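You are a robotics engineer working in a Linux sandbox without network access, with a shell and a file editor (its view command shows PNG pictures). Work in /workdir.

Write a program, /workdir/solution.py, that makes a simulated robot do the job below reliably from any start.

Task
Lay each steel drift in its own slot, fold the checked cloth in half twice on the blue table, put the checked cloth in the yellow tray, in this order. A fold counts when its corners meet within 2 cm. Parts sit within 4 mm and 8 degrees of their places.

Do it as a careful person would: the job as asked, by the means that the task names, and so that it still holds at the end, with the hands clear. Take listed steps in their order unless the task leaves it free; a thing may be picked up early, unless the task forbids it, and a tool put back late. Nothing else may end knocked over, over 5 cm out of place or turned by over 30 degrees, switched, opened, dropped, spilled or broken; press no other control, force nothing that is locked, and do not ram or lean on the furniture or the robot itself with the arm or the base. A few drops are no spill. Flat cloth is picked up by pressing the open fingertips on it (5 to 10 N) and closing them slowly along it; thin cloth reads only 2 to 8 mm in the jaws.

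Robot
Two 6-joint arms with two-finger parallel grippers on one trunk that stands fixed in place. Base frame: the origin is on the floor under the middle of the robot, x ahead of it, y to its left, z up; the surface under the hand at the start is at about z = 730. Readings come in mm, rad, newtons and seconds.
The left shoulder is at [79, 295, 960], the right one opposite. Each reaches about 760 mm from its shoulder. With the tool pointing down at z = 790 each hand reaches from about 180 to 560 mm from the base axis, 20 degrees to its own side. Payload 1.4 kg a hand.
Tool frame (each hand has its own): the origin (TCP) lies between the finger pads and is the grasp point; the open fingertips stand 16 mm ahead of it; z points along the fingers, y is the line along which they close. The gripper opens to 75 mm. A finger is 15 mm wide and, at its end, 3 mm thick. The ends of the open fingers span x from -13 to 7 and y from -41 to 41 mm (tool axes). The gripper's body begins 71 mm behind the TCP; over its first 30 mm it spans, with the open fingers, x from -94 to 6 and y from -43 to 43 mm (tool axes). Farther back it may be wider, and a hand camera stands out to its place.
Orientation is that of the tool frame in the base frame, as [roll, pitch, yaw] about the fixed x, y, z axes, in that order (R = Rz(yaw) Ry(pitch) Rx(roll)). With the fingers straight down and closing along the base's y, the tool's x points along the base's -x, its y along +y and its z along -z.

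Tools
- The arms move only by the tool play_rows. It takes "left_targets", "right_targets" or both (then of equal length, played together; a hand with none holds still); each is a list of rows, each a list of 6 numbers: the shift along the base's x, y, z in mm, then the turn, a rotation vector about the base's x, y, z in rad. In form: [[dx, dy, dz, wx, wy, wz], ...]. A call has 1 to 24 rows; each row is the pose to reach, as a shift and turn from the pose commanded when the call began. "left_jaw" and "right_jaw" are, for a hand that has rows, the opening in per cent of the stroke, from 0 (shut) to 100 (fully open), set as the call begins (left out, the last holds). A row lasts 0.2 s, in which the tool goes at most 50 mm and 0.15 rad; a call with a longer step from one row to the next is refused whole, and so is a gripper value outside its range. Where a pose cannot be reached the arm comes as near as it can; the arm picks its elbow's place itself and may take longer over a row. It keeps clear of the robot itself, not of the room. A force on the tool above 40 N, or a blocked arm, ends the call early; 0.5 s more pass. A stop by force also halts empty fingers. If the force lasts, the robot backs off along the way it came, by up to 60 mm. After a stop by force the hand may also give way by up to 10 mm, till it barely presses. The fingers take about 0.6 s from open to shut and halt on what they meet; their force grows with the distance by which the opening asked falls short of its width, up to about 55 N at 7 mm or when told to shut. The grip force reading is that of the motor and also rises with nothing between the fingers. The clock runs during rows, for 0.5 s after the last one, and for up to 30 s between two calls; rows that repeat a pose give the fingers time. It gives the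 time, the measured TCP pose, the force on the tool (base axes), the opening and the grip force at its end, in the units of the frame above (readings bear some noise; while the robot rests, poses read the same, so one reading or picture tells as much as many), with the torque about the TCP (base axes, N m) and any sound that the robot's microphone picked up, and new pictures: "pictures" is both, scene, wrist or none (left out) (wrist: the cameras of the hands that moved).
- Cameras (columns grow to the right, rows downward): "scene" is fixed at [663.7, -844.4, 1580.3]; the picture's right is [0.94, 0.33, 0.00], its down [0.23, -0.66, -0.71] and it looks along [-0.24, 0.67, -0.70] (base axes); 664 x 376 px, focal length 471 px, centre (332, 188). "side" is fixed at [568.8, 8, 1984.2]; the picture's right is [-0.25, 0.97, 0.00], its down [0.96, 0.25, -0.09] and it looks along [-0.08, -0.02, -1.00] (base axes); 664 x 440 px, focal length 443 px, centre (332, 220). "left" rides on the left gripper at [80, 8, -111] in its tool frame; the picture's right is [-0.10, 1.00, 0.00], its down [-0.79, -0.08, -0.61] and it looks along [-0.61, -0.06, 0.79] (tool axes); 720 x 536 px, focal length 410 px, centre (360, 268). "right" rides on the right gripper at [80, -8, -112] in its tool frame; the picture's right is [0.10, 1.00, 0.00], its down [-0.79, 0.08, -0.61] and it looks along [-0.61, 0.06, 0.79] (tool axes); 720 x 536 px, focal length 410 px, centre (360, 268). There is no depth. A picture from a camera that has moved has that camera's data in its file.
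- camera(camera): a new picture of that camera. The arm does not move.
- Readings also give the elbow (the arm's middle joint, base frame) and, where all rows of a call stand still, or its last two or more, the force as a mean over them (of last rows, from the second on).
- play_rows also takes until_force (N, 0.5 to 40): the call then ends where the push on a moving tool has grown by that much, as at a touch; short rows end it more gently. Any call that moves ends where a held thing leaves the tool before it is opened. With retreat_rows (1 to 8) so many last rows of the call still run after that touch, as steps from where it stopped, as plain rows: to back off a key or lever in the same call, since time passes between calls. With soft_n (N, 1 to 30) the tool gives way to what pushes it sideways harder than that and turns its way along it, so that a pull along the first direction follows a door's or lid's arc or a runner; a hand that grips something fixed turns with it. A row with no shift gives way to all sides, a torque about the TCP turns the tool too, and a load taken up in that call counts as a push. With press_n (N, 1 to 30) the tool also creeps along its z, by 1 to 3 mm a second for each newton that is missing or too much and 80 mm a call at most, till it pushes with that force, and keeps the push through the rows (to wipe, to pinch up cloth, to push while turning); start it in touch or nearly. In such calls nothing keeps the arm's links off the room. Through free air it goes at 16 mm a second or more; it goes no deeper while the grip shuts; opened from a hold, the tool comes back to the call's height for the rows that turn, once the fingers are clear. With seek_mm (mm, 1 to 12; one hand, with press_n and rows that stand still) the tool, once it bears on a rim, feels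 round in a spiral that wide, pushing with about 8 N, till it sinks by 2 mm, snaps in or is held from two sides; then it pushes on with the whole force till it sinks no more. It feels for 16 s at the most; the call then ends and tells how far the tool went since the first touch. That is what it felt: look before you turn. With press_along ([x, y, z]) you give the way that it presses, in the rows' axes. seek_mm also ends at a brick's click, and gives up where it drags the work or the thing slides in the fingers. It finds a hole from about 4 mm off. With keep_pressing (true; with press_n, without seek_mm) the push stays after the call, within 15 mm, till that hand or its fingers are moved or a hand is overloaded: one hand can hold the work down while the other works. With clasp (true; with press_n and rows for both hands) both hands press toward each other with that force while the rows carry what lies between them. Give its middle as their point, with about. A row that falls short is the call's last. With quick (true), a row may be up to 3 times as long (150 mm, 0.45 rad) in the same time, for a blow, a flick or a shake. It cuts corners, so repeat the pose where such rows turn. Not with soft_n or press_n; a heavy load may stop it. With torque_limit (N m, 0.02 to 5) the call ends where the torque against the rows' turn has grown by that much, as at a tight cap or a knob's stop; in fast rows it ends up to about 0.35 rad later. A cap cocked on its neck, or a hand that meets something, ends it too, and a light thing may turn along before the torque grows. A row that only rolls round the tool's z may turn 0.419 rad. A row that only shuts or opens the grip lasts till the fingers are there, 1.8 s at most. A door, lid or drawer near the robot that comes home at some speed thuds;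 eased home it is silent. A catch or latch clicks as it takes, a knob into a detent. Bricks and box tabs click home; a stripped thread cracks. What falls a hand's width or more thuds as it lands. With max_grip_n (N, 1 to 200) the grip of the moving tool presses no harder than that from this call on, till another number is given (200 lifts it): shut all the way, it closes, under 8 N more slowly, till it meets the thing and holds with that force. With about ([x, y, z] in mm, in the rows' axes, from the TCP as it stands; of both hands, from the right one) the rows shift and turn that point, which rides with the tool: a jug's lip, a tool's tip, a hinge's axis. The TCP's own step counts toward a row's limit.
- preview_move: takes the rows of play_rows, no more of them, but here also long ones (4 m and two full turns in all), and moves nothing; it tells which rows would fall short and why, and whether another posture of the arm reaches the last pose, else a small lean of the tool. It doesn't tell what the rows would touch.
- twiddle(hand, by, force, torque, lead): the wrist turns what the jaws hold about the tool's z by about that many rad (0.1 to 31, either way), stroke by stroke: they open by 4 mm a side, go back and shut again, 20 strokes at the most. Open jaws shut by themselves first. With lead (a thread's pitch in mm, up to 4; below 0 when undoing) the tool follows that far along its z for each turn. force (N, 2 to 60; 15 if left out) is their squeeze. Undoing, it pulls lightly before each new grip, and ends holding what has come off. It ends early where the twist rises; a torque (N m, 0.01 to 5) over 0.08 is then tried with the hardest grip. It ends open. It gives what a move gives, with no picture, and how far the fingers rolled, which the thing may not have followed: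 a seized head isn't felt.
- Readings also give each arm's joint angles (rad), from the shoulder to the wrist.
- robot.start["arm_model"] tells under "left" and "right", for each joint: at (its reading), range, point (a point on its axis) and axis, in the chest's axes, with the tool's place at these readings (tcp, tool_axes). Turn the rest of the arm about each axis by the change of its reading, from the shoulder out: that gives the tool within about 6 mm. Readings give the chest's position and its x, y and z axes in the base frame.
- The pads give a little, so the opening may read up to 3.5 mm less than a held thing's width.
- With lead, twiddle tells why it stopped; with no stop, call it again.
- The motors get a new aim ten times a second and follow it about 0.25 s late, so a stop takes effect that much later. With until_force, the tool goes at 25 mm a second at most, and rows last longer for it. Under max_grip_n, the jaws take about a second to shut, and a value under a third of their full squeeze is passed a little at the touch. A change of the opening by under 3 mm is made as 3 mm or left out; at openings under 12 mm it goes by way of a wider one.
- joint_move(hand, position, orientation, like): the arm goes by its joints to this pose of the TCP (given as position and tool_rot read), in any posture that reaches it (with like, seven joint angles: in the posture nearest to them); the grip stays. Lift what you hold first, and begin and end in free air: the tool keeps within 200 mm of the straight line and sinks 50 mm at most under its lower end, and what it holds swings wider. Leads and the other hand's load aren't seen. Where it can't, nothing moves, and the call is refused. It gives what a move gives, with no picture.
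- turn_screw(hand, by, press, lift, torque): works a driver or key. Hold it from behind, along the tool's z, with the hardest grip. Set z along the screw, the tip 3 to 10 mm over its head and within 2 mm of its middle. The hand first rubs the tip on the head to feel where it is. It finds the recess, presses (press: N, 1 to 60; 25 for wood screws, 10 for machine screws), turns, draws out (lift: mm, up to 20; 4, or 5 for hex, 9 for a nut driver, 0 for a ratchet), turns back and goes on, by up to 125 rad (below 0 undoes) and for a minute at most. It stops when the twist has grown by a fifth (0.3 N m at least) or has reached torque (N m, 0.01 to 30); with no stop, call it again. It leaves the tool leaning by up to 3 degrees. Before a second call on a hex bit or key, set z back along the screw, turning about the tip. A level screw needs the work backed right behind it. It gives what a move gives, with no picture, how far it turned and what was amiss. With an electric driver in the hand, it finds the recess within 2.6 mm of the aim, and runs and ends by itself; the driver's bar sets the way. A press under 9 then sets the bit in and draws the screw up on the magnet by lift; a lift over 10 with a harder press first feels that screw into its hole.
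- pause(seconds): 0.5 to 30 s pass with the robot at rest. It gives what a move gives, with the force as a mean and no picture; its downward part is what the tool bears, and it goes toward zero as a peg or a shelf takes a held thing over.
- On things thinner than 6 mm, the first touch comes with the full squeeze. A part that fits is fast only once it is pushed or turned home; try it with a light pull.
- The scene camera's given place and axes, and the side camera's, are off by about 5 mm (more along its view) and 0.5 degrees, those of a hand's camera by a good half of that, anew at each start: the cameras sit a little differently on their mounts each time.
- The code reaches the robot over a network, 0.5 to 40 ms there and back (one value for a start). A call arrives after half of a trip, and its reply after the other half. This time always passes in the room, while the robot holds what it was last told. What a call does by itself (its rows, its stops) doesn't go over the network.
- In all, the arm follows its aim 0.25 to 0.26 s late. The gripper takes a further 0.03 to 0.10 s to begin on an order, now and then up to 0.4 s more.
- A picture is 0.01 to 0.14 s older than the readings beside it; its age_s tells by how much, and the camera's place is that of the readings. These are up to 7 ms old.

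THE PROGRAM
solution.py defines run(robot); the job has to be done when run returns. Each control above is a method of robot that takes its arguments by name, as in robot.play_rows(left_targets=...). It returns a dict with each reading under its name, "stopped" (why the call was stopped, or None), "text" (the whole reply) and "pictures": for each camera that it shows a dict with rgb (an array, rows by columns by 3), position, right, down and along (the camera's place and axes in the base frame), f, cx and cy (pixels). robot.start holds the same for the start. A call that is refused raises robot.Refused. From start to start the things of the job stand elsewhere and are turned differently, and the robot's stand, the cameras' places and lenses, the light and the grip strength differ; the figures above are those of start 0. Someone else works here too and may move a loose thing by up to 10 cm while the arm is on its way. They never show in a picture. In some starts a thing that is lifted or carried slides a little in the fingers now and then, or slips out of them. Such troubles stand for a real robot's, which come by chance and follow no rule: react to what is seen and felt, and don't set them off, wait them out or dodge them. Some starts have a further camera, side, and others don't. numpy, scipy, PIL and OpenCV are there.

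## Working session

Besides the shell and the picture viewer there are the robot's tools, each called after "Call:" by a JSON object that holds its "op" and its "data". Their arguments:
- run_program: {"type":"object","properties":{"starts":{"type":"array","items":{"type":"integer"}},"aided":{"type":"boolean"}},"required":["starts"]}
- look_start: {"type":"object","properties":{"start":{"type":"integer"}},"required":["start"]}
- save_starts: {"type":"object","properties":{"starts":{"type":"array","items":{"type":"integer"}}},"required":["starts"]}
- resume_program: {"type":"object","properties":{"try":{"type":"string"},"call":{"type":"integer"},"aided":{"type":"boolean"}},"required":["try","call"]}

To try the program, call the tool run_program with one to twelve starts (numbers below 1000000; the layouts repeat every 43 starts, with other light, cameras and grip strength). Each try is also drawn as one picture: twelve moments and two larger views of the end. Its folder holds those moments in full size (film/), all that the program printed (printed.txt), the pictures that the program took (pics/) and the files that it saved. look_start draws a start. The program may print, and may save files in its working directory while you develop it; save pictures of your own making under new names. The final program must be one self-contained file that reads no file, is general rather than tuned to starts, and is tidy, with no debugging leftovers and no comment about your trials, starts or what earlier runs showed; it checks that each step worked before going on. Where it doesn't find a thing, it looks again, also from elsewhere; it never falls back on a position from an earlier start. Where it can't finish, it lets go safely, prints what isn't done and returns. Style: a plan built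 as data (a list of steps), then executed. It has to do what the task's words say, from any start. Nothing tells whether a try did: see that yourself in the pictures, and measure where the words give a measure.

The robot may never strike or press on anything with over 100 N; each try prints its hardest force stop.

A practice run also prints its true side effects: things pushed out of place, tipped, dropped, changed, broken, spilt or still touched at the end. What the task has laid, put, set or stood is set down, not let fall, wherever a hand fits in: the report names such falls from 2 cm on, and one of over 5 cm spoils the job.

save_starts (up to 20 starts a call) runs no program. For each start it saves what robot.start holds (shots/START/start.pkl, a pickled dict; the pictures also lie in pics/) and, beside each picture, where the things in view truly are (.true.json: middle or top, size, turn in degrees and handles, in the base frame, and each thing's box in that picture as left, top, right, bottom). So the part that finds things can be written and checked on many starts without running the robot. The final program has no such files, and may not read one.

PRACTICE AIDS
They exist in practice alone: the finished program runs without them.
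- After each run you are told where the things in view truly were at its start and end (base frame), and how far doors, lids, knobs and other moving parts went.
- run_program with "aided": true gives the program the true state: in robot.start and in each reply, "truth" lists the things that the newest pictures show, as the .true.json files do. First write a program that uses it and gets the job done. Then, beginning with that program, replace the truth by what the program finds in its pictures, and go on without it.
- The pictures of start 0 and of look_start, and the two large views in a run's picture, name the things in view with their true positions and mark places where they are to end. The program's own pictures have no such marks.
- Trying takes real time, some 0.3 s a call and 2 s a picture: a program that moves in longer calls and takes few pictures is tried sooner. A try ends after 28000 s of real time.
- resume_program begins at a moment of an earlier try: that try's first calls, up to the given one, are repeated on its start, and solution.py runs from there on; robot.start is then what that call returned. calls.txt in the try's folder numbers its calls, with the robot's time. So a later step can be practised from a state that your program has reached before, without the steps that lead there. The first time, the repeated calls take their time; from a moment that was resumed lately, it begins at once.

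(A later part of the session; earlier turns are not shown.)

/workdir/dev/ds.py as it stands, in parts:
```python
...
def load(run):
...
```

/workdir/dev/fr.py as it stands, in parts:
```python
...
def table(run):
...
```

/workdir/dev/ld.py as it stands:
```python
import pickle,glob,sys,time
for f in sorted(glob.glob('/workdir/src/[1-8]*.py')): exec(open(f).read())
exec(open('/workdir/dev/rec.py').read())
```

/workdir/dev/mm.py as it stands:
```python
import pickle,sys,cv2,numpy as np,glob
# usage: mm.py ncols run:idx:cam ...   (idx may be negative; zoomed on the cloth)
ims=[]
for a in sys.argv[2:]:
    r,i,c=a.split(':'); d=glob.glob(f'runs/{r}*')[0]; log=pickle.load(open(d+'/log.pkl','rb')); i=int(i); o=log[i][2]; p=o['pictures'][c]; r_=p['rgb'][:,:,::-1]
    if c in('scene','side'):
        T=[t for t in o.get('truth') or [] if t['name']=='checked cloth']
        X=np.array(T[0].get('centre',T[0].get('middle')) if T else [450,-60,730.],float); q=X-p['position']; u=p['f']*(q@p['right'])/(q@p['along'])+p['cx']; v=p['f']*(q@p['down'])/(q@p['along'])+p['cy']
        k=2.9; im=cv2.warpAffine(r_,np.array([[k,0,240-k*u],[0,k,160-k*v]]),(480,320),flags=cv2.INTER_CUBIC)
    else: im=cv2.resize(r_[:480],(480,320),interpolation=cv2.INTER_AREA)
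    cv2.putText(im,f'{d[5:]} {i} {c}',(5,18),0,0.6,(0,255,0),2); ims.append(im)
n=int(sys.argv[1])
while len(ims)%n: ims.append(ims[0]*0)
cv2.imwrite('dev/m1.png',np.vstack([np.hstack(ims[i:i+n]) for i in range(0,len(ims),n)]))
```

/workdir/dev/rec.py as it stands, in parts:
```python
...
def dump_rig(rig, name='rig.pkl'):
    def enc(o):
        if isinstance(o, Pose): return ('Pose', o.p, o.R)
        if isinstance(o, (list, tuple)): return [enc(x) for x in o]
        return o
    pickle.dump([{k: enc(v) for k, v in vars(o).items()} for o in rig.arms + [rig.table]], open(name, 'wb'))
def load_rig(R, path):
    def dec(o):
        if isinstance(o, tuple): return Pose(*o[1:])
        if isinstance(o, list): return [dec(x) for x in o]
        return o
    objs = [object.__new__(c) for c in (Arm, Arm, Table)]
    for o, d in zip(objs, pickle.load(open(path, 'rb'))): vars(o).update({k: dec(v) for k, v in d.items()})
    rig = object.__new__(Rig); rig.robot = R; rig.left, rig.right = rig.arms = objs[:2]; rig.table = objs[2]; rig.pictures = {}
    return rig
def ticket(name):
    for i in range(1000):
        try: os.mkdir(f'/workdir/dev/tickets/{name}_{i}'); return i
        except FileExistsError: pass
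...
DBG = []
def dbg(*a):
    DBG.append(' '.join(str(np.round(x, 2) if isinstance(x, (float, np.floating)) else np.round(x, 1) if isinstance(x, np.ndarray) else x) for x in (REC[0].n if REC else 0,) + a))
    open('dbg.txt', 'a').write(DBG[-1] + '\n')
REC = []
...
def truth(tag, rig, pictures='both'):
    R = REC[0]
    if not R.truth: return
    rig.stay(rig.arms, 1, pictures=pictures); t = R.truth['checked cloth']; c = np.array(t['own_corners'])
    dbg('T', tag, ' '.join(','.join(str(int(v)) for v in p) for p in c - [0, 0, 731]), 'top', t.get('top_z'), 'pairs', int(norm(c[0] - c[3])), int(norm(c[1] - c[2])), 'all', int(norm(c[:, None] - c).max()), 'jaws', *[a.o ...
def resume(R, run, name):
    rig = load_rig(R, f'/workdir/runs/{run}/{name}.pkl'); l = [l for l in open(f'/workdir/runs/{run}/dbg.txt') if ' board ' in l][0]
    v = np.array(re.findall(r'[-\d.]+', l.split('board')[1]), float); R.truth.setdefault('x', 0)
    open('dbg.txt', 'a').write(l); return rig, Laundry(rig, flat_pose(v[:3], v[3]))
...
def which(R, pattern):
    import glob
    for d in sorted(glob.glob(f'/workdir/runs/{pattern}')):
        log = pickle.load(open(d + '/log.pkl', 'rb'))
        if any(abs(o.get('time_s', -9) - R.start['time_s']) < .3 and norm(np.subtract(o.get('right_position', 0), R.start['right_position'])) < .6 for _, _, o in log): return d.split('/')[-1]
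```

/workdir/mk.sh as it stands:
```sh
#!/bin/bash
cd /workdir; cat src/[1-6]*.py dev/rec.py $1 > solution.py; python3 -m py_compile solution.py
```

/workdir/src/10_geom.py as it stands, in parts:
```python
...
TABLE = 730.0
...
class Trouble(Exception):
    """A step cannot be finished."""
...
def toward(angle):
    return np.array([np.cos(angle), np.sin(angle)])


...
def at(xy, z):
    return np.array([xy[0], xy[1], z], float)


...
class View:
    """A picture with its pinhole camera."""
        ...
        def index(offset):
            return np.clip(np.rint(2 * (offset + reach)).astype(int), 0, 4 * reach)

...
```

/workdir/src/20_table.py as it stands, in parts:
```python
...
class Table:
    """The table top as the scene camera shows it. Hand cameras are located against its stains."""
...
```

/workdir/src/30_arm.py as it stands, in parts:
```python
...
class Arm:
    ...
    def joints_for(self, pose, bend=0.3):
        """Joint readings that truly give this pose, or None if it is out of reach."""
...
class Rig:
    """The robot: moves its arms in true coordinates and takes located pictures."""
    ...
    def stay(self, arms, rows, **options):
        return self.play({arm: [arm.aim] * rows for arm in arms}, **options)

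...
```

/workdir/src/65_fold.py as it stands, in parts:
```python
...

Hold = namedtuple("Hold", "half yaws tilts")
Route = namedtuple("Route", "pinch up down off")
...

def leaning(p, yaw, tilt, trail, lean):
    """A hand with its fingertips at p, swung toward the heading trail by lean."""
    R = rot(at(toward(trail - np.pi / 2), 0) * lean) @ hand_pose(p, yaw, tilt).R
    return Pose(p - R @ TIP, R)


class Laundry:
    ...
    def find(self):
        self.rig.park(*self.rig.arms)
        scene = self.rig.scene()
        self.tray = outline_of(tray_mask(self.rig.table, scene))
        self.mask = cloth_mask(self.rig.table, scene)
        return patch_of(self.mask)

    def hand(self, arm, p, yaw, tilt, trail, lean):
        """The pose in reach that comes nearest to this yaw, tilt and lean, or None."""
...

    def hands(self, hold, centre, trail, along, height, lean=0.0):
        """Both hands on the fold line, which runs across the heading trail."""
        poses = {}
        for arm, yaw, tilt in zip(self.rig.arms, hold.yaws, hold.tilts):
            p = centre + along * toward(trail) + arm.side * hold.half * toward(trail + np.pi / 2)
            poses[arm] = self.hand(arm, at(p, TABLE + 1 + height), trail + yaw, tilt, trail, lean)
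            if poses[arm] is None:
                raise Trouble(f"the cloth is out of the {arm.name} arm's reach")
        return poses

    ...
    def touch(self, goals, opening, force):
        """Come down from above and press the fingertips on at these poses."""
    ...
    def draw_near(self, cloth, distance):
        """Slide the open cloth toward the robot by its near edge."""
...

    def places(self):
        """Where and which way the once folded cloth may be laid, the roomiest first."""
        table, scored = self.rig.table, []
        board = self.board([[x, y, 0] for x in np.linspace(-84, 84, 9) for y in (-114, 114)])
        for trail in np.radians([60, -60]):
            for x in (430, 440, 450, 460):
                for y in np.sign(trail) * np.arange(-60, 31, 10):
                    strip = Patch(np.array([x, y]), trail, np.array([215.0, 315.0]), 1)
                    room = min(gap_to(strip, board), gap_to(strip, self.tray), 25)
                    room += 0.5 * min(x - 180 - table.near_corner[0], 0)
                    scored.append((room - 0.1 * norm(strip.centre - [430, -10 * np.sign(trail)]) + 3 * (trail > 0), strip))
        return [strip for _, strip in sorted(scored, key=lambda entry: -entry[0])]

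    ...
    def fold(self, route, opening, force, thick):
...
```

View /workdir/dev/m1.png

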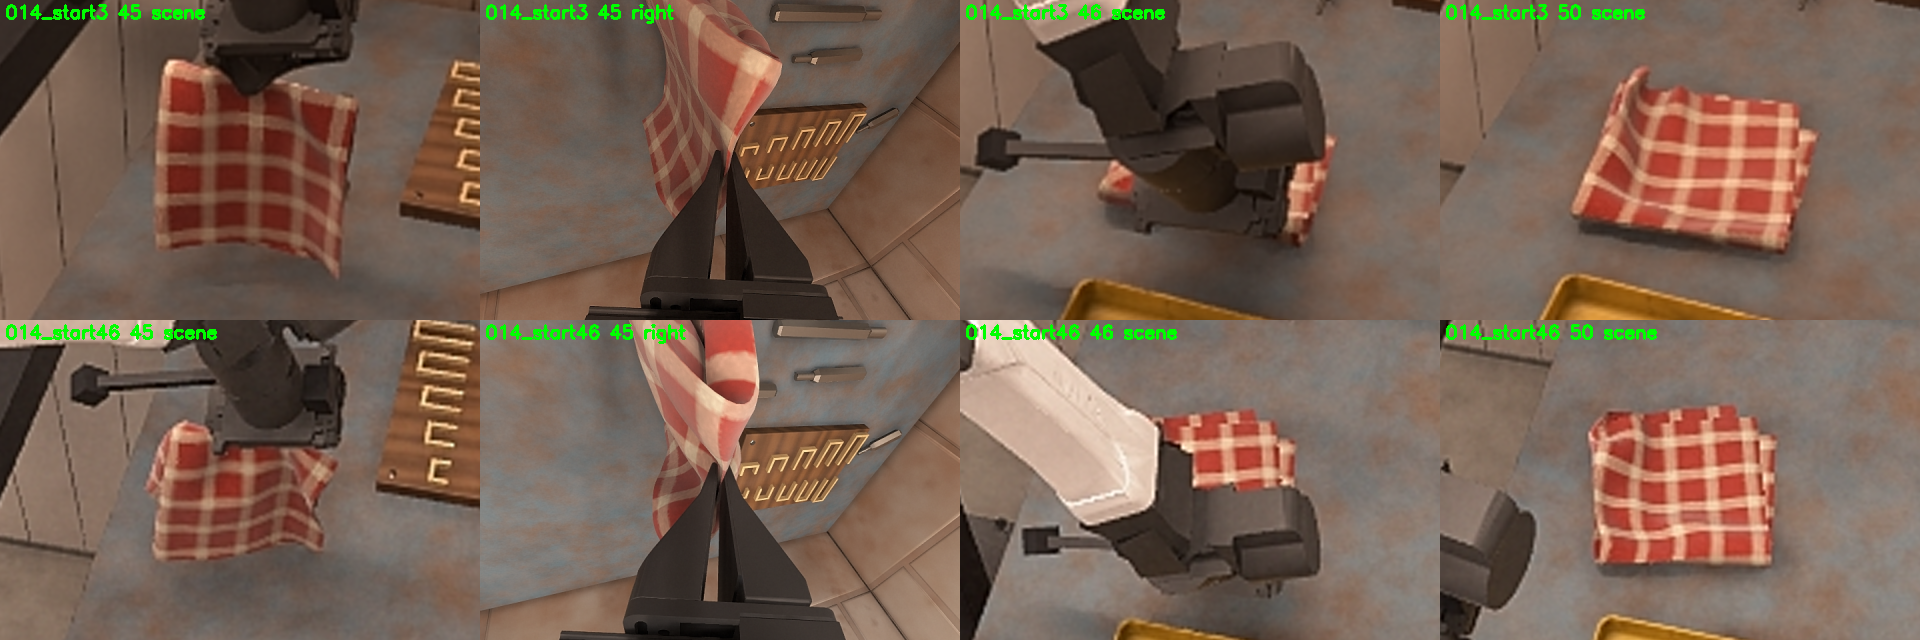

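```bash
cd /workdir; cp src/65_fold.py dev/old_fold_turned.py; python3 - <<'E'
import pickle,glob,numpy as np
P=np.array([pickle.load(open(f,'rb'))['pictures']['scene']['position'] for f in glob.glob('shots/*/start.pkl')]); print(len(P)); print(np.percentile(P,[0,10,50,90,100],axis=0).round())
s=open('src/65_fold.py').read()
a=s.index('Hold = namedtuple'); b=s.index('def leaning')
s=s[:a]+'''Hold = namedtuple("Hold", "arm offset yaw tilt")
LIFT = [(0, 0, 70, 0.1), (0.3, 0, 165, 0.35), (1, 100, 165, 0.45)]
LAY_DOWN = [(0, 120, 0.45), (-55, 50, 0.5), (-78, 14, 0.6)]
X = dict(W1=55, W2=75, F2=7, G2=60, bias=0, lean=0.7, inner=38, W=50, land=0)


'''+s[b:]
a=s.index('    def hands('); b=s.index('    def go(')
s=s[:a]+'''    def hands(self, holds, centre, trail, along, height, lean=0.0):
        """The hands on a line that runs across the heading trail."""
        poses = {}
        for arm, offset, yaw, tilt in holds:
            p = centre + along * toward(trail) + offset * toward(trail + np.pi / 2)
            poses[arm] = self.hand(arm, at(p, TABLE + 1 + height), trail + yaw, tilt, trail, lean)
            if poses[arm] is None:
                raise Trouble(f"the cloth is out of the {arm.name} arm's reach")
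        return poses

'''+s[b:]
a=s.index('    def places(')
s=s[:a]+'''    def fold(self, holds, centre, trail, place, laid, opening, force, thick, grip=60):
        rig, arms = self.rig, [hold.arm for hold in holds]
        up = [self.hands(holds, centre + (place - centre) * t, trail + (laid - trail) * t, *row) for t, *row in LIFT]
        down = [self.hands(holds, place, laid, along, height + thick, lean) for along, height, lean in LAY_DOWN]
        off = [self.hands(holds, place, laid, *row) for row in ((-105, 30 + thick, 0.6), (-105, 110, 0.2))]
        self.touch(self.hands(holds, centre, trail, 0, 0), opening, force)
        rig.stay(arms, 8, jaw=0, max_grip_n=grip)
        if thick: truth('pinched', rig)
        self.go(up[:1], pace=12)
        self.go(up[1:], pace=15, hold=3)
        truth('hanging', rig)
        self.go(down, pace=145, quick=True)
        if thick: truth('landed', rig)
        rig.stay(arms, 4, jaw=20 + 3 * thick)
        self.go(off, pace=15)

    def first_fold(self):
        cloth = self.find()
        dbg('cloth', cloth.centre, cloth.yaw, cloth.size, cloth.filling)
        if cloth.centre[0] > 492:
            self.draw_near(cloth, cloth.centre[0] - max(self.rig.table.near_corner[0] + 172, 455) + 5)
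            cloth = self.find()
            dbg('cloth', cloth.centre, cloth.yaw, cloth.size, cloth.filling)
        place = np.array([max(455, self.rig.table.near_corner[0] + 150), self.board.p[1] - 114 - 158 - 22])
        holds = [Hold(arm, 132 * arm.side, -arm.side * np.pi / 2, 0.3) for arm in self.rig.arms]
        self.fold(holds, cloth.centre, cloth.yaw, place, 0.0, X['W1'], 7, 0)

    def second_fold(self):
        strip = self.find()
        dbg('cloth', strip.centre, strip.yaw, strip.size, strip.filling)
        holds = [Hold(self.rig.right, -X['bias'], -np.pi / 2, 0.1)]
        self.fold(holds, strip.centre, strip.yaw + np.pi / 2, strip.centre + [0, 10], np.pi / 2, X['W2'], X['F2'], 4, X['G2'])

    def carry_fold(self):
        rig = self.rig
        strip = self.find()
        dbg('cloth', strip.centre, strip.yaw, strip.size, strip.filling)
        trail, end = strip.yaw + np.pi / 2, strip.size[1] / 2
        holds = [Hold(rig.right, -X['bias'], -np.pi / 2, 0.35)]
        self.touch(self.hands(holds, strip.centre, trail, end - X['inner'] + X['W'] / 2, 0), X['W'], X['F2'])
        rig.stay([rig.right], 8, jaw=0, max_grip_n=X['G2'])
        truth('pinched', rig)
        c = np.array(REC[0].truth['checked cloth']['own_corners'])[:, :2]
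        goal = ((c - strip.centre) @ toward(trail)).min()
        way = [(140, 25, 0), (100, 85, 0), (35, 125, 0.2), (-45, 120, 0.4), (-110, 75, X['lean']), (goal + 8, 28, X['lean']), (goal, 12, X['lean'])]
        holds = [Hold(rig.right, -X['bias'], -np.pi / 2, 0.1)]
        self.go([self.hands(holds, strip.centre, trail, *row) for row in way[:4]], pace=15)
        truth('hanging', rig)
        self.go([self.hands(holds, strip.centre, trail, *row) for row in way[4:]], pace=15)
        truth('landed', rig)
        rig.stay([rig.right], 4, jaw=30)
        self.go([self.hands(holds, strip.centre, trail, *row) for row in ((goal - 25, 38, X['lean']), (goal - 25, 110, 0.2))], pace=15)
'''
open('src/65_fold.py','w').write(s)
s=open('dev/rec.py').read()
s=s.replace("' '.join(','.join(str(int(v)) for v in p) for p in c - [0, 0, 731])","' '.join(','.join(str(int(v)) for v in p) for p in np.r_[c[:1] - [0, 0, 731], c[1:] - at(c[0], 731)])")
open('dev/rec.py','w').write(s)
E
cat > dev/e19.py <<'E'
def go(R):
    k = ticket('i'); V = [('M', {}), ('M', dict(bias=22)), ('C', dict(bias=30)), ('M', dict(W2=55, bias=10, G2=20)), ('C', dict(bias=10, inner=30, W=42)), ('C', dict(bias=50, inner=25, W=38))][k]; X.update(V[1]); print(V)
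    run = which(R, '025_start*'); rig, C = resume(R, run, 'rig2')
    C.first_fold(); p = C.find(); truth('fold1', rig); dump_rig(rig, 'rig3.pkl')
    (C.second_fold if V[0] == 'M' else C.carry_fold)(); p = C.find(); truth('fold2', rig); print(*[l for l in DBG if ' T ' in l][1:], sep='\n')
E
./mk.sh dev/e19.py
```

```text
60
[[   25. -1255.  1401.]
 [  416. -1091.  1432.]
 [  600.  -853.  1609.]
 [  717.  -664.  1769.]
 [  773.  -588.  1970.]]
```

Call:
{"op": "resume_program", "data": {"try": "025_start0", "call": 157, "aided": true}}

```text
start 0: the program ran to its end; ended at 340 s after 42 calls; force stops 0; side effects: none; picture: runs/039_start0/film.png
truly, at the start (base frame, mm): long drift middle [384.0, 187.0, 738.0], turned 103.0 degrees; medium drift middle [362.0, 377.0, 738.0], turned -97.0 degrees; short drift middle [303.0, 168.0, 738.0], turned 123.0 degrees; stubby drift middle [432.0, 330.0, 738.0], turned -136.0 degrees; tiny drift middle [458.0, 145.0, 738.0], turned -45.0 degrees; checked cloth middle [493.0, -95.0, 731.0], its own corners [[316.0, 38.0, 731.0], [361.0, -270.0, 731.0], [673.0, -228.0, 731.0], [628.0, 84.0, 731.0]], 100% lying open; blue table top [545.0, -15.0, 730.0], turned -90.0 degrees; yellow tray top [422.0, -390.0, 734.0], turned -96.0 degrees; yellow tray middle [422.0, -390.0, 745.0], turned -96.0 degrees
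truly, at the end (base frame, mm): long drift middle [579.0, 336.0, 754.0], turned -180.0 degrees; medium drift middle [579.0, 288.0, 754.0], turned -180.0 degrees; short drift middle [580.0, 240.0, 754.0], turned 180.0 degrees; stubby drift middle [579.0, 192.0, 754.0], turned 180.0 degrees; tiny drift middle [579.0, 145.0, 754.0], turned 0.0 degrees; checked cloth middle [447.0, -93.0, 737.0], its own corners [[503.0, -12.0, 734.0], [507.0, -10.0, 731.0], [551.0, -43.0, 731.0], [514.0, -24.0, 737.0]], 29% lying open; blue table top [545.0, -15.0, 730.0], turned -90.0 degrees; yellow tray top [422.0, -390.0, 734.0], turned -96.0 degrees; yellow tray middle [422.0, -390.0, 745.0], turned -96.0 degrees
('M', {})
25 T fold1 511,90,0 -48,-310,0 10,-310,0 -2,7,2 top 757.0 pairs 7 58 all 320 jaws 20.1 20.1
32 T pinched 495,64,0 -47,-253,0 8,-263,0 -2,4,2 top 777.0 pairs 4 55 all 267 jaws 20.1 8.1
35 T hanging 492,52,35 2,-3,26 32,-45,44 12,4,45 top 928.0 pairs 16 54 all 55 jaws 20.1 3.4
37 T landed 503,-12,3 4,2,0 48,-31,0 11,-12,6 top 781.0 pairs 16 55 all 57 jaws 20.1 3.4
42 T fold2 503,-12,3 4,2,0 48,-31,0 11,-12,6 top 763.0 pairs 16 55 all 57 jaws 20.1 32.2
```

Call:
{"op": "resume_program", "data": {"try": "025_start1", "call": 146, "aided": true}}

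```text
start 1: the program ran to its end; ended at 328 s after 46 calls; force stops 0; side effects: none; picture: runs/040_start1/film.png
truly, at the start (base frame, mm): long drift middle [380.0, 444.0, 738.0], turned -85.0 degrees; medium drift middle [303.0, 175.0, 738.0], turned 106.0 degrees; short drift middle [384.0, 268.0, 738.0], turned -103.0 degrees; stubby drift middle [452.0, 263.0, 738.0], turned 90.0 degrees; tiny drift middle [380.0, 159.0, 738.0], turned 161.0 degrees; checked cloth middle [485.0, -35.0, 731.0], its own corners [[312.0, 103.0, 731.0], [350.0, -210.0, 731.0], [662.0, -173.0, 731.0], [625.0, 141.0, 731.0]], 100% lying open; blue table top [545.0, 35.0, 730.0], turned -90.0 degrees; yellow tray top [429.0, -353.0, 734.0], turned -86.0 degrees; yellow tray middle [429.0, -353.0, 745.0], turned -86.0 degrees
truly, at the end (base frame, mm): long drift middle [579.0, 385.0, 754.0], turned -180.0 degrees; medium drift middle [579.0, 338.0, 754.0], turned 180.0 degrees; short drift middle [579.0, 290.0, 754.0], turned 0.0 degrees; stubby drift middle [579.0, 241.0, 754.0], turned 0.0 degrees; tiny drift middle [579.0, 193.0, 754.0], turned -179.0 degrees; checked cloth middle [446.0, -19.0, 741.0], its own corners [[517.0, 83.0, 731.0], [513.0, 37.0, 731.0], [539.0, 13.0, 731.0], [477.0, 71.0, 733.0]], 27% lying open; blue table top [545.0, 35.0, 730.0], turned -90.0 degrees; yellow tray top [429.0, -353.0, 734.0], turned -86.0 degrees; yellow tray middle [429.0, -353.0, 745.0], turned -86.0 degrees
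('M', {'bias': 22})
27 T fold1 503,157,0 2,-318,0 4,-321,2 1,-2,2 top 735.0 pairs 3 4 all 321 jaws 20.4 20.4
36 T pinched 504,138,0 12,-262,0 13,-263,2 7,-28,2 top 778.0 pairs 28 2 all 263 jaws 20.4 3.7
39 T hanging 518,99,5 -6,-7,44 14,-12,59 -42,19,19 top 923.0 pairs 48 25 all 75 jaws 20.4 3.7
41 T landed 518,84,0 -5,-46,0 21,-70,0 -42,-9,2 top 771.0 pairs 43 35 all 87 jaws 20.4 3.7
46 T fold2 517,83,0 -4,-46,0 22,-70,0 -40,-12,2 top 777.0 pairs 41 35 all 84 jaws 20.4 31.6
```

Call:
{"op": "resume_program", "data": {"try": "025_start14", "call": 140, "aided": true}}

```text
start 14: the program crashed; ended at 277 s after 23 calls; force stops 0; side effects: wiper is still touched; picture: runs/041_start14/film.png
truly, at the start (base frame, mm): long drift middle [292.0, 326.0, 738.0], turned -84.0 degrees; medium drift middle [240.0, 157.0, 738.0], turned -91.0 degrees; short drift middle [402.0, 254.0, 738.0], turned -83.0 degrees; stubby drift middle [400.0, 408.0, 738.0], turned 25.0 degrees; tiny drift middle [241.0, 299.0, 738.0], turned 101.0 degrees; checked cloth middle [441.0, -49.0, 731.0], its own corners [[266.0, 87.0, 731.0], [308.0, -225.0, 731.0], [619.0, -184.0, 731.0], [579.0, 128.0, 731.0]], 100% lying open; blue table top [495.0, 35.0, 730.0], turned -90.0 degrees; yellow tray top [374.0, -344.0, 734.0], turned -95.0 degrees; yellow tray middle [374.0, -344.0, 745.0], turned -95.0 degrees
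truly, at the end (base frame, mm): long drift middle [529.0, 385.0, 754.0], turned 0.0 degrees; medium drift middle [529.0, 337.0, 754.0], turned 0.0 degrees; short drift middle [529.0, 290.0, 754.0], turned -1.0 degrees; stubby drift middle [529.0, 242.0, 754.0], turned 0.0 degrees; tiny drift middle [529.0, 193.0, 754.0], turned 0.0 degrees; checked cloth middle [450.0, 13.0, 733.0], its own corners [[509.0, 139.0, 739.0], [525.0, -141.0, 731.0], [530.0, -141.0, 733.0], [496.0, 149.0, 755.0]], 49% lying open; blue table top [495.0, 35.0, 730.0], turned -90.0 degrees; yellow tray top [374.0, -344.0, 734.0], turned -95.0 degrees
('C', {'bias': 30})
Traceback (most recent call last):
  File "solution.py", line 1480, in run
    try: go(R)
         ~~^^^
  File "solution.py", line 1512, in go
    (C.second_fold if V[0] == 'M' else C.carry_fold)(); p = C.find(); truth('fold2', rig); print(*[l for l in DBG if ' T ' in l][1:], sep='\n')
    ~~~~~~~~~~~~~~~~~~~~~~~~~~~~~~~~~~~~~~~~~~~~~~~~^^
  File "solution.py", line 1422, in carry_fold
    self.go([self.hands(holds, strip.centre, trail, *row) for row in way[:4]], pace=15)
             ~~~~~~~~~~^^^^^^^^^^^^^^^^^^^^^^^^^^^^^^^^^^
  File "solution.py", line 1349, in hands
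    raise Trouble(f"the cloth is out of the {arm.name} arm's reach")
<run_path>.Trouble: the cloth is out of the right arm's reach
```

```bash
cd /workdir; grep ' T ' runs/041*/dbg.txt; python3 dev/mm.py 4 039:19:right 039:25:scene 039:32:scene 039:35:scene 040:27:scene 040:36:scene 040:36:right 040:39:scene 040:39:right 040:-1:scene 041:-1:scene 041:-1:right 2>&1 | tail -1; grep ' T hang' runs/039*/dbg.txt
```

```text
10 T hanging 554,151,21 7,-314,25 25,-318,28 17,-5,30 top 911.0 pairs 19 18 all 319 jaws 2.4 2.7
16 T fold1 513,156,0 0,-319,0 5,-320,2 -1,-1,2 top 740.0 pairs 2 5 all 320 jaws 20.4 19.8
23 T pinched 509,139,8 16,-280,0 21,-280,2 -13,10,24 top 770.0 pairs 22 5 all 292 jaws 20.4 3.0
19 T hanging 550,92,21 -47,-302,48 -26,-306,22 25,3,32 top 910.0 pairs 27 33 all 313 jaws 2.2 1.9
35 T hanging 492,52,35 2,-3,26 32,-45,44 12,4,45 top 928.0 pairs 16 54 all 55 jaws 20.1 3.4
```

View /workdir/dev/m1.png

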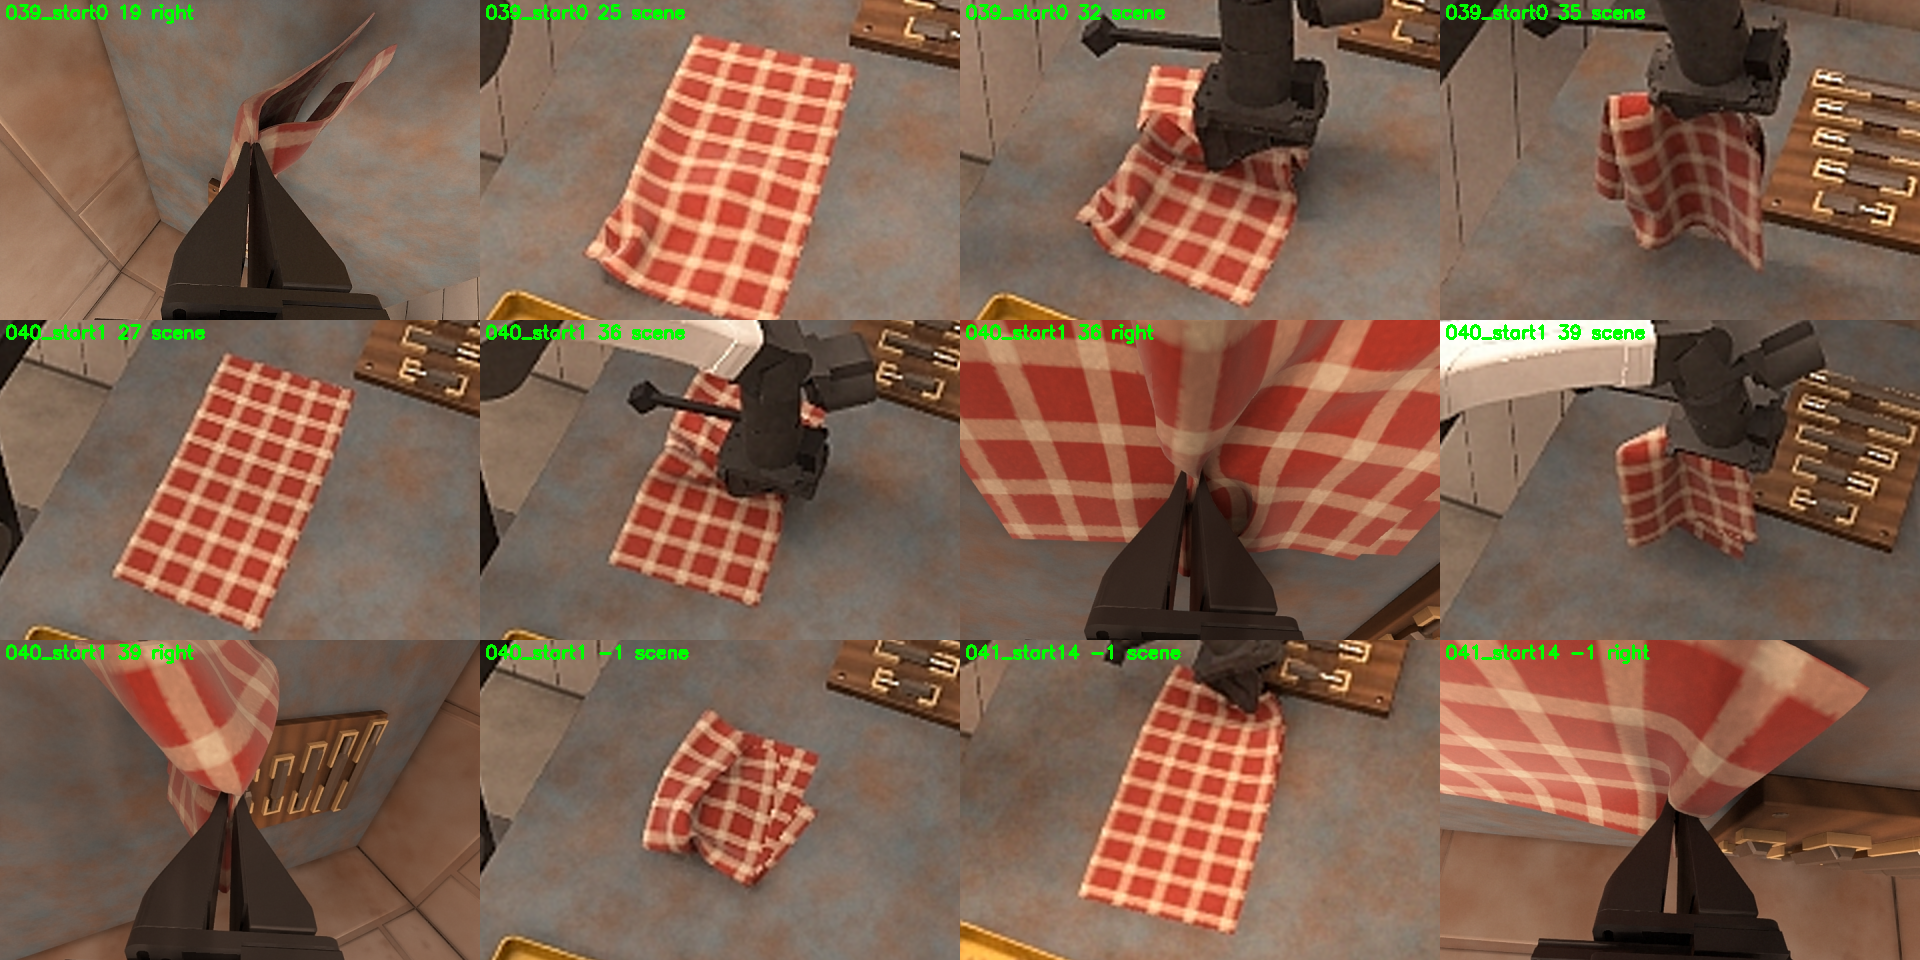

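```bash
cd /workdir; python3 - <<'E'
import pickle,cv2,numpy as np
l=pickle.load(open('runs/041_start14/log.pkl','rb')); o=l[-1][2]; print(list(o['pictures']))
a=o['pictures']['right']['rgb'][:,:,::-1]
p=o['pictures']['scene']; X=np.array([480,140,740.]); q=X-p['position']; u=p['f']*(q@p['right'])/(q@p['along'])+p['cx']; v=p['f']*(q@p['down'])/(q@p['along'])+p['cy']; k=6
b=cv2.warpAffine(p['rgb'][:,:,::-1],np.array([[k,0,300-k*u],[0,k,268-k*v]]),(600,536),flags=cv2.INTER_CUBIC)
cv2.imwrite('dev/m1.png',np.hstack([a,b]))
E
```

```text
['scene', 'right', 'left']
```

View /workdir/dev/m1.png

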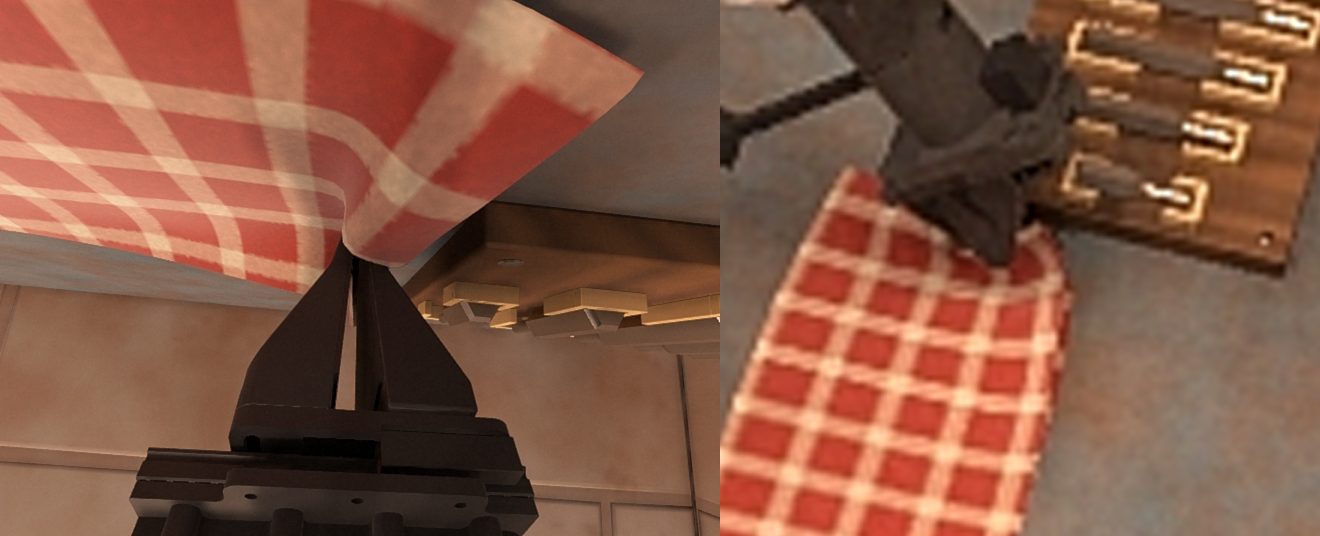

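```bash
cd /workdir; python3 - <<'E'
s=open('src/65_fold.py').read()
a=s.index("        holds = [Hold(rig.right, -X['bias'], -np.pi / 2, 0.1)]\n        self.go(")
s=s[:a]+'''        def hand(s, *row):
            return self.hands([Hold(rig.right, -X['bias'], -np.pi / 2, 0.22 + 0.13 * s / 140)], strip.centre, trail, s, *row)

        self.go([hand(*row) for row in way[:4]], pace=15)
        truth('hanging', rig)
        self.go([hand(*row) for row in way[4:]], pace=15)
        truth('landed', rig)
        rig.stay([rig.right], 4, jaw=30)
        self.go([hand(*row) for row in ((goal - 25, 38, X['lean']), (goal - 25, 110, 0.2))], pace=15)
'''
s=s.replace("(140, 25, 0), (100, 85, 0), (35, 125, 0.2)","(135, 25, 0.1), (95, 85, 0.2), (30, 125, 0.3)").replace("132 * arm.side","X['half'] * arm.side").replace("W1=55,","W1=55, half=132,")
open('src/65_fold.py','w').write(s)
E
sed -i "s/k = ticket('i'); V = .*\]\[k\];/k = ticket('j'); V = [('C', dict(W1=38, half=140, bias=30)), ('C', dict(W1=38, half=120, bias=5)), ('C', dict(W1=38, half=132, bias=62))][k];/" dev/e19.py; ./mk.sh dev/e19.py
```

```text
(no output)
```

Call:
{"op": "resume_program", "data": {"try": "025_start0", "call": 157, "aided": true}}

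```text
start 0: the program ran to its end; ended at 342 s after 46 calls; force stops 0; side effects: none; picture: runs/042_start0/film.png
truly, at the start (base frame, mm): long drift middle [384.0, 187.0, 738.0], turned 103.0 degrees; medium drift middle [362.0, 377.0, 738.0], turned -97.0 degrees; short drift middle [303.0, 168.0, 738.0], turned 123.0 degrees; stubby drift middle [432.0, 330.0, 738.0], turned -136.0 degrees; tiny drift middle [458.0, 145.0, 738.0], turned -45.0 degrees; checked cloth middle [493.0, -95.0, 731.0], its own corners [[316.0, 38.0, 731.0], [361.0, -270.0, 731.0], [673.0, -228.0, 731.0], [628.0, 84.0, 731.0]], 100% lying open; blue table top [545.0, -15.0, 730.0], turned -90.0 degrees; yellow tray top [422.0, -390.0, 734.0], turned -96.0 degrees; yellow tray middle [422.0, -390.0, 745.0], turned -96.0 degrees
truly, at the end (base frame, mm): long drift middle [579.0, 336.0, 754.0], turned -180.0 degrees; medium drift middle [579.0, 288.0, 754.0], turned -180.0 degrees; short drift middle [580.0, 240.0, 754.0], turned 180.0 degrees; stubby drift middle [579.0, 192.0, 754.0], turned 180.0 degrees; tiny drift middle [579.0, 145.0, 754.0], turned 0.0 degrees; checked cloth middle [440.0, -139.0, 738.0], its own corners [[485.0, -224.0, 751.0], [476.0, -196.0, 731.0], [520.0, -207.0, 731.0], [482.0, -242.0, 733.0]], 30% lying open; blue table top [545.0, -15.0, 730.0], turned -90.0 degrees; yellow tray top [422.0, -390.0, 734.0], turned -96.0 degrees; yellow tray middle [422.0, -390.0, 745.0], turned -96.0 degrees
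('C', {'W1': 38, 'half': 140, 'bias': 30})
28 T fold1 513,89,0 -48,-308,0 -7,-320,0 -5,-3,2 top 759.0 pairs 6 42 all 320 jaws 19.8 20.5
37 T pinched 508,71,10 -31,-263,0 12,-273,0 -19,2,41 top 772.0 pairs 36 44 all 279 jaws 19.8 3.1
39 T hanging 489,-112,116 -13,-81,0 30,-91,0 -11,-12,149 top 880.0 pairs 36 44 all 173 jaws 19.8 3.1
41 T landed 485,-196,15 -9,0,0 35,-12,0 -9,-22,42 top 773.0 pairs 35 45 all 61 jaws 19.8 3.1
46 T fold2 485,-224,20 -9,28,0 35,17,0 -3,-18,2 top 764.0 pairs 25 45 all 51 jaws 19.8 30.1
```

Call:
{"op": "resume_program", "data": {"try": "025_start1", "call": 146, "aided": true}}

```text
start 1: the program crashed; ended at 298 s after 30 calls; force stops 0; side effects: none; picture: runs/043_start1/film.png
truly, at the start (base frame, mm): long drift middle [380.0, 444.0, 738.0], turned -85.0 degrees; medium drift middle [303.0, 175.0, 738.0], turned 106.0 degrees; short drift middle [384.0, 268.0, 738.0], turned -103.0 degrees; stubby drift middle [452.0, 263.0, 738.0], turned 90.0 degrees; tiny drift middle [380.0, 159.0, 738.0], turned 161.0 degrees; checked cloth middle [485.0, -35.0, 731.0], its own corners [[312.0, 103.0, 731.0], [350.0, -210.0, 731.0], [662.0, -173.0, 731.0], [625.0, 141.0, 731.0]], 100% lying open; blue table top [545.0, 35.0, 730.0], turned -90.0 degrees; yellow tray top [429.0, -353.0, 734.0], turned -86.0 degrees; yellow tray middle [429.0, -353.0, 745.0], turned -86.0 degrees
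truly, at the end (base frame, mm): long drift middle [579.0, 385.0, 754.0], turned -180.0 degrees; medium drift middle [579.0, 338.0, 754.0], turned 180.0 degrees; short drift middle [579.0, 290.0, 754.0], turned 0.0 degrees; stubby drift middle [579.0, 241.0, 754.0], turned 0.0 degrees; tiny drift middle [579.0, 193.0, 754.0], turned -179.0 degrees; checked cloth middle [426.0, -7.0, 733.0], its own corners [[488.0, 156.0, 731.0], [501.0, -163.0, 731.0], [496.0, -171.0, 733.0], [499.0, 148.0, 733.0]], 51% lying open; blue table top [545.0, 35.0, 730.0], turned -90.0 degrees; yellow tray top [429.0, -353.0, 734.0], turned -86.0 degrees; yellow tray middle [429.0, -353.0, 745.0], turned -86.0 degrees
('C', {'W1': 38, 'half': 120, 'bias': 5})
Traceback (most recent call last):
  File "solution.py", line 1482, in run
    try: go(R)
         ~~^^^
  File "solution.py", line 1514, in go
    (C.second_fold if V[0] == 'M' else C.carry_fold)(); p = C.find(); truth('fold2', rig); print(*[l for l in DBG if ' T ' in l][1:], sep='\n')
    ~~~~~~~~~~~~~~~~~~~~~~~~~~~~~~~~~~~~~~~~~~~~~~~~^^
  File "solution.py", line 1415, in carry_fold
    self.touch(self.hands(holds, strip.centre, trail, end - X['inner'] + X['W'] / 2, 0), X['W'], X['F2'])
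    ~~~~~~~~~~^^^^^^^^^^^^^^^^^^^^^^^^^^^^^^^^^^^^^^^^^^^^^^^^^^^^^^^^^^^^^^^^^^^^^^^^^^^^^^^^^^^^^^^^^^^
  File "solution.py", line 1362, in touch
    self.rig.travel(arm, pose, jaw=opening)
    ~~~~~~~~~~~~~~~^^^^^^^^^^^^^^^^^^^^^^^^
  File "solution.py", line 634, in travel
    poses += self.way(arm, poses[-1], stop)
             ~~~~~~~~^^^^^^^^^^^^^^^^^^^^^^
  File "solution.py", line 619, in way
    raise Trouble(f"a pose is out of the {arm.name} arm's reach")
<run_path>.Trouble: a pose is out of the right arm's reach
```

Call:
{"op": "resume_program", "data": {"try": "025_start14", "call": 140, "aided": true}}

```text
start 14: the program ran to its end; ended at 302 s after 34 calls; force stops 0; side effects: none; picture: runs/044_start14/film.png
truly, at the start (base frame, mm): long drift middle [292.0, 326.0, 738.0], turned -84.0 degrees; medium drift middle [240.0, 157.0, 738.0], turned -91.0 degrees; short drift middle [402.0, 254.0, 738.0], turned -83.0 degrees; stubby drift middle [400.0, 408.0, 738.0], turned 25.0 degrees; tiny drift middle [241.0, 299.0, 738.0], turned 101.0 degrees; checked cloth middle [441.0, -49.0, 731.0], its own corners [[266.0, 87.0, 731.0], [308.0, -225.0, 731.0], [619.0, -184.0, 731.0], [579.0, 128.0, 731.0]], 100% lying open; blue table top [495.0, 35.0, 730.0], turned -90.0 degrees; yellow tray top [374.0, -344.0, 734.0], turned -95.0 degrees; yellow tray middle [374.0, -344.0, 745.0], turned -95.0 degrees
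truly, at the end (base frame, mm): long drift middle [529.0, 385.0, 754.0], turned 0.0 degrees; medium drift middle [529.0, 337.0, 754.0], turned 0.0 degrees; short drift middle [529.0, 290.0, 754.0], turned -1.0 degrees; stubby drift middle [529.0, 242.0, 754.0], turned 0.0 degrees; tiny drift middle [529.0, 193.0, 754.0], turned 0.0 degrees; checked cloth middle [459.0, -90.0, 739.0], its own corners [[514.0, -166.0, 763.0], [535.0, -134.0, 731.0], [538.0, -135.0, 733.0], [524.0, -183.0, 735.0]], 24% lying open; blue table top [495.0, 35.0, 730.0], turned -90.0 degrees; yellow tray top [374.0, -344.0, 734.0], turned -95.0 degrees; yellow tray middle [374.0, -344.0, 745.0], turned -95.0 degrees
('C', {'W1': 38, 'half': 132, 'bias': 62})
18 T fold1 511,158,0 6,-316,0 8,-319,2 3,0,2 top 745.0 pairs 3 4 all 319 jaws 20.1 20.1
25 T pinched 521,145,0 8,-282,0 10,-284,2 2,2,5 top 752.0 pairs 5 3 all 286 jaws 20.1 6.9
27 T hanging 510,-41,106 20,-98,0 22,-100,2 5,-1,110 top 870.0 pairs 6 3 all 147 jaws 20.1 6.6
29 T landed 512,-135,5 24,1,0 26,0,2 5,-2,8 top 772.0 pairs 6 3 all 26 jaws 20.1 6.6
34 T fold2 514,-166,32 21,32,0 24,31,2 10,-17,4 top 772.0 pairs 34 3 all 50 jaws 20.1 30.6
```

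```bash
cd /workdir; grep -h ' T ' runs/043*/dbg.txt; grep -h 'T hang' runs/042*/dbg.txt runs/044*/dbg.txt;  python3 dev/mm.py 4 042:22:right 042:22:left 042:22:scene 042:28:scene 044:25:right 044:27:right 044:29:right 044:-1:scene 042:37:right 042:39:right 042:41:right 042:-1:scene 2>&1 | tail -1
```

```text
22 T hanging 526,148,24 -14,-313,35 -9,-320,44 21,-6,25 top 915.0 pairs 21 12 all 320 jaws 2.4 2.0
28 T fold1 488,156,0 13,-319,0 8,-327,2 11,-8,2 top 759.0 pairs 13 9 all 327 jaws 20.4 20.1
22 T hanging 539,93,22 -25,-294,45 24,-320,39 28,-7,30 top 907.0 pairs 29 55 all 321 jaws 1.9 2.5
39 T hanging 489,-112,116 -13,-81,0 30,-91,0 -11,-12,149 top 880.0 pairs 36 44 all 173 jaws 19.8 3.1
12 T hanging 569,147,24 -19,-309,22 -16,-311,22 13,3,31 top 907.0 pairs 15 3 all 315 jaws 2.1 2.1
27 T hanging 510,-41,106 20,-98,0 22,-100,2 5,-1,110 top 870.0 pairs 6 3 all 147 jaws 20.1 6.6
```

View /workdir/dev/m1.png

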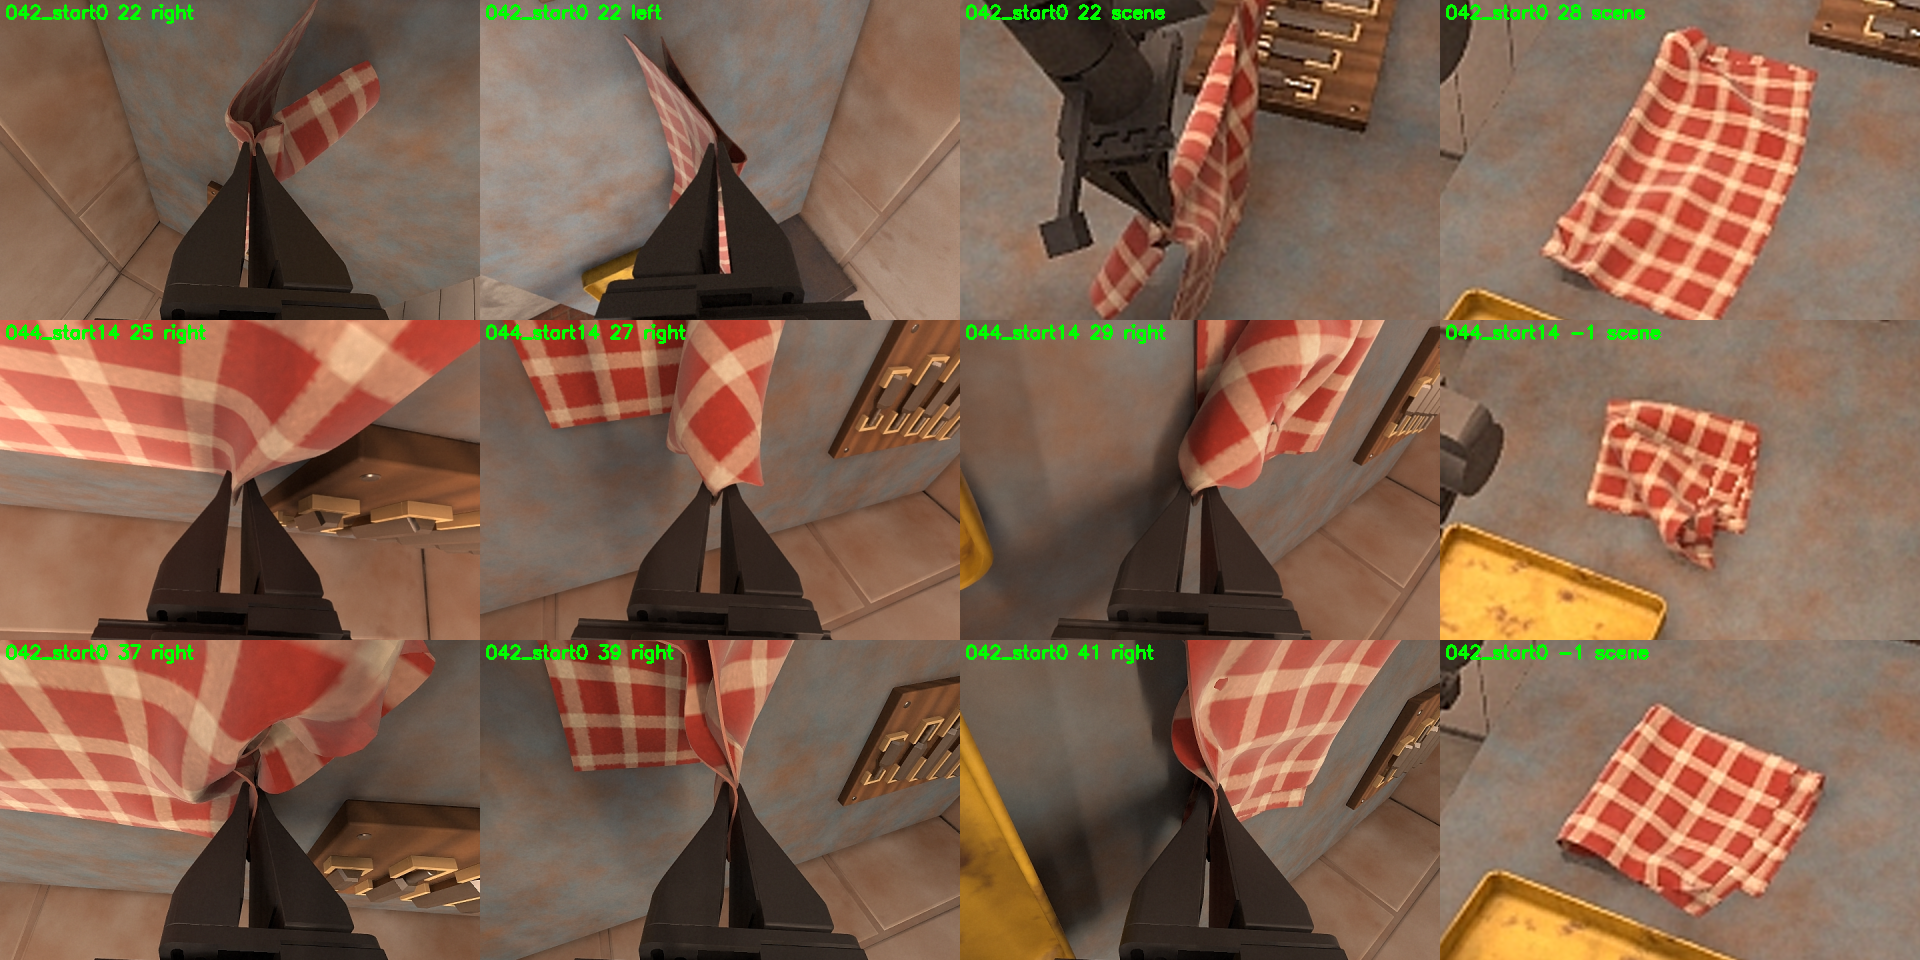

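```bash
cd /workdir; cat > dev/t36.py <<'E'
exec(open('dev/ld.py').read())
st=pickle.load(open('shots/0/start.pkl','rb'))
class R: start=st
rig=Rig(R); rig.table=Table(View(st['pictures']['scene'])); rig.table.far_corner=np.array([900,600.])
def tilt(c,w,s,h,lean,b=15):
    for i,t in enumerate(np.arange(0,.71,.1)):
        if rig.right.joints_for(leaning(at(c+s*toward(w+np.pi/2)+b*toward(w),731+h),w,t,w+np.pi/2,lean),.5) is not None: return str(i)
    return '.'
print('grip left | grip right, apex, release left with lean 0 -.3 -.6 -.9')
for wd in (0,15,25,35):
  w=np.radians(wd)
  for x in (410,440):
    print(wd,x,' | '.join(tilt(c,w,147,0,0)+' '+tilt(c,w,-147,0,0)+tilt(c,w,0,125,-.3)+' '+''.join(tilt(c,w,122,10,l) for l in (0,-.3,-.6,-.9)) for c in [np.array([x,y]) for y in (-120,-70,-20,30)]))
E
python3 dev/t36.py
```

```text
grip left | grip right, apex, release left with lean 0 -.3 -.6 -.9
0 410 0 00 025. | 2 01 147. | 4 02 37.. | 7 04 5...
0 440 1 01 136. | 3 02 25.. | 5 03 47.. | . 05 6...
15 410 0 00 0025 | 1 01 0247 | 2 02 247. | 5 03 46..
15 440 0 00 0135 | 2 01 1357 | 3 03 357. | 5 04 57..
25 410 0 00 0013 | 0 00 0135 | 2 01 1357 | 3 03 357.
25 440 0 00 0013 | 1 01 0235 | 2 02 2357 | 4 14 457.
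35 410 0 00 0001 | 0 00 0013 | 1 01 0235 | 2 12 2356
35 440 0 00 0001 | 0 10 0023 | 1 12 1235 | 3 23 3457
```

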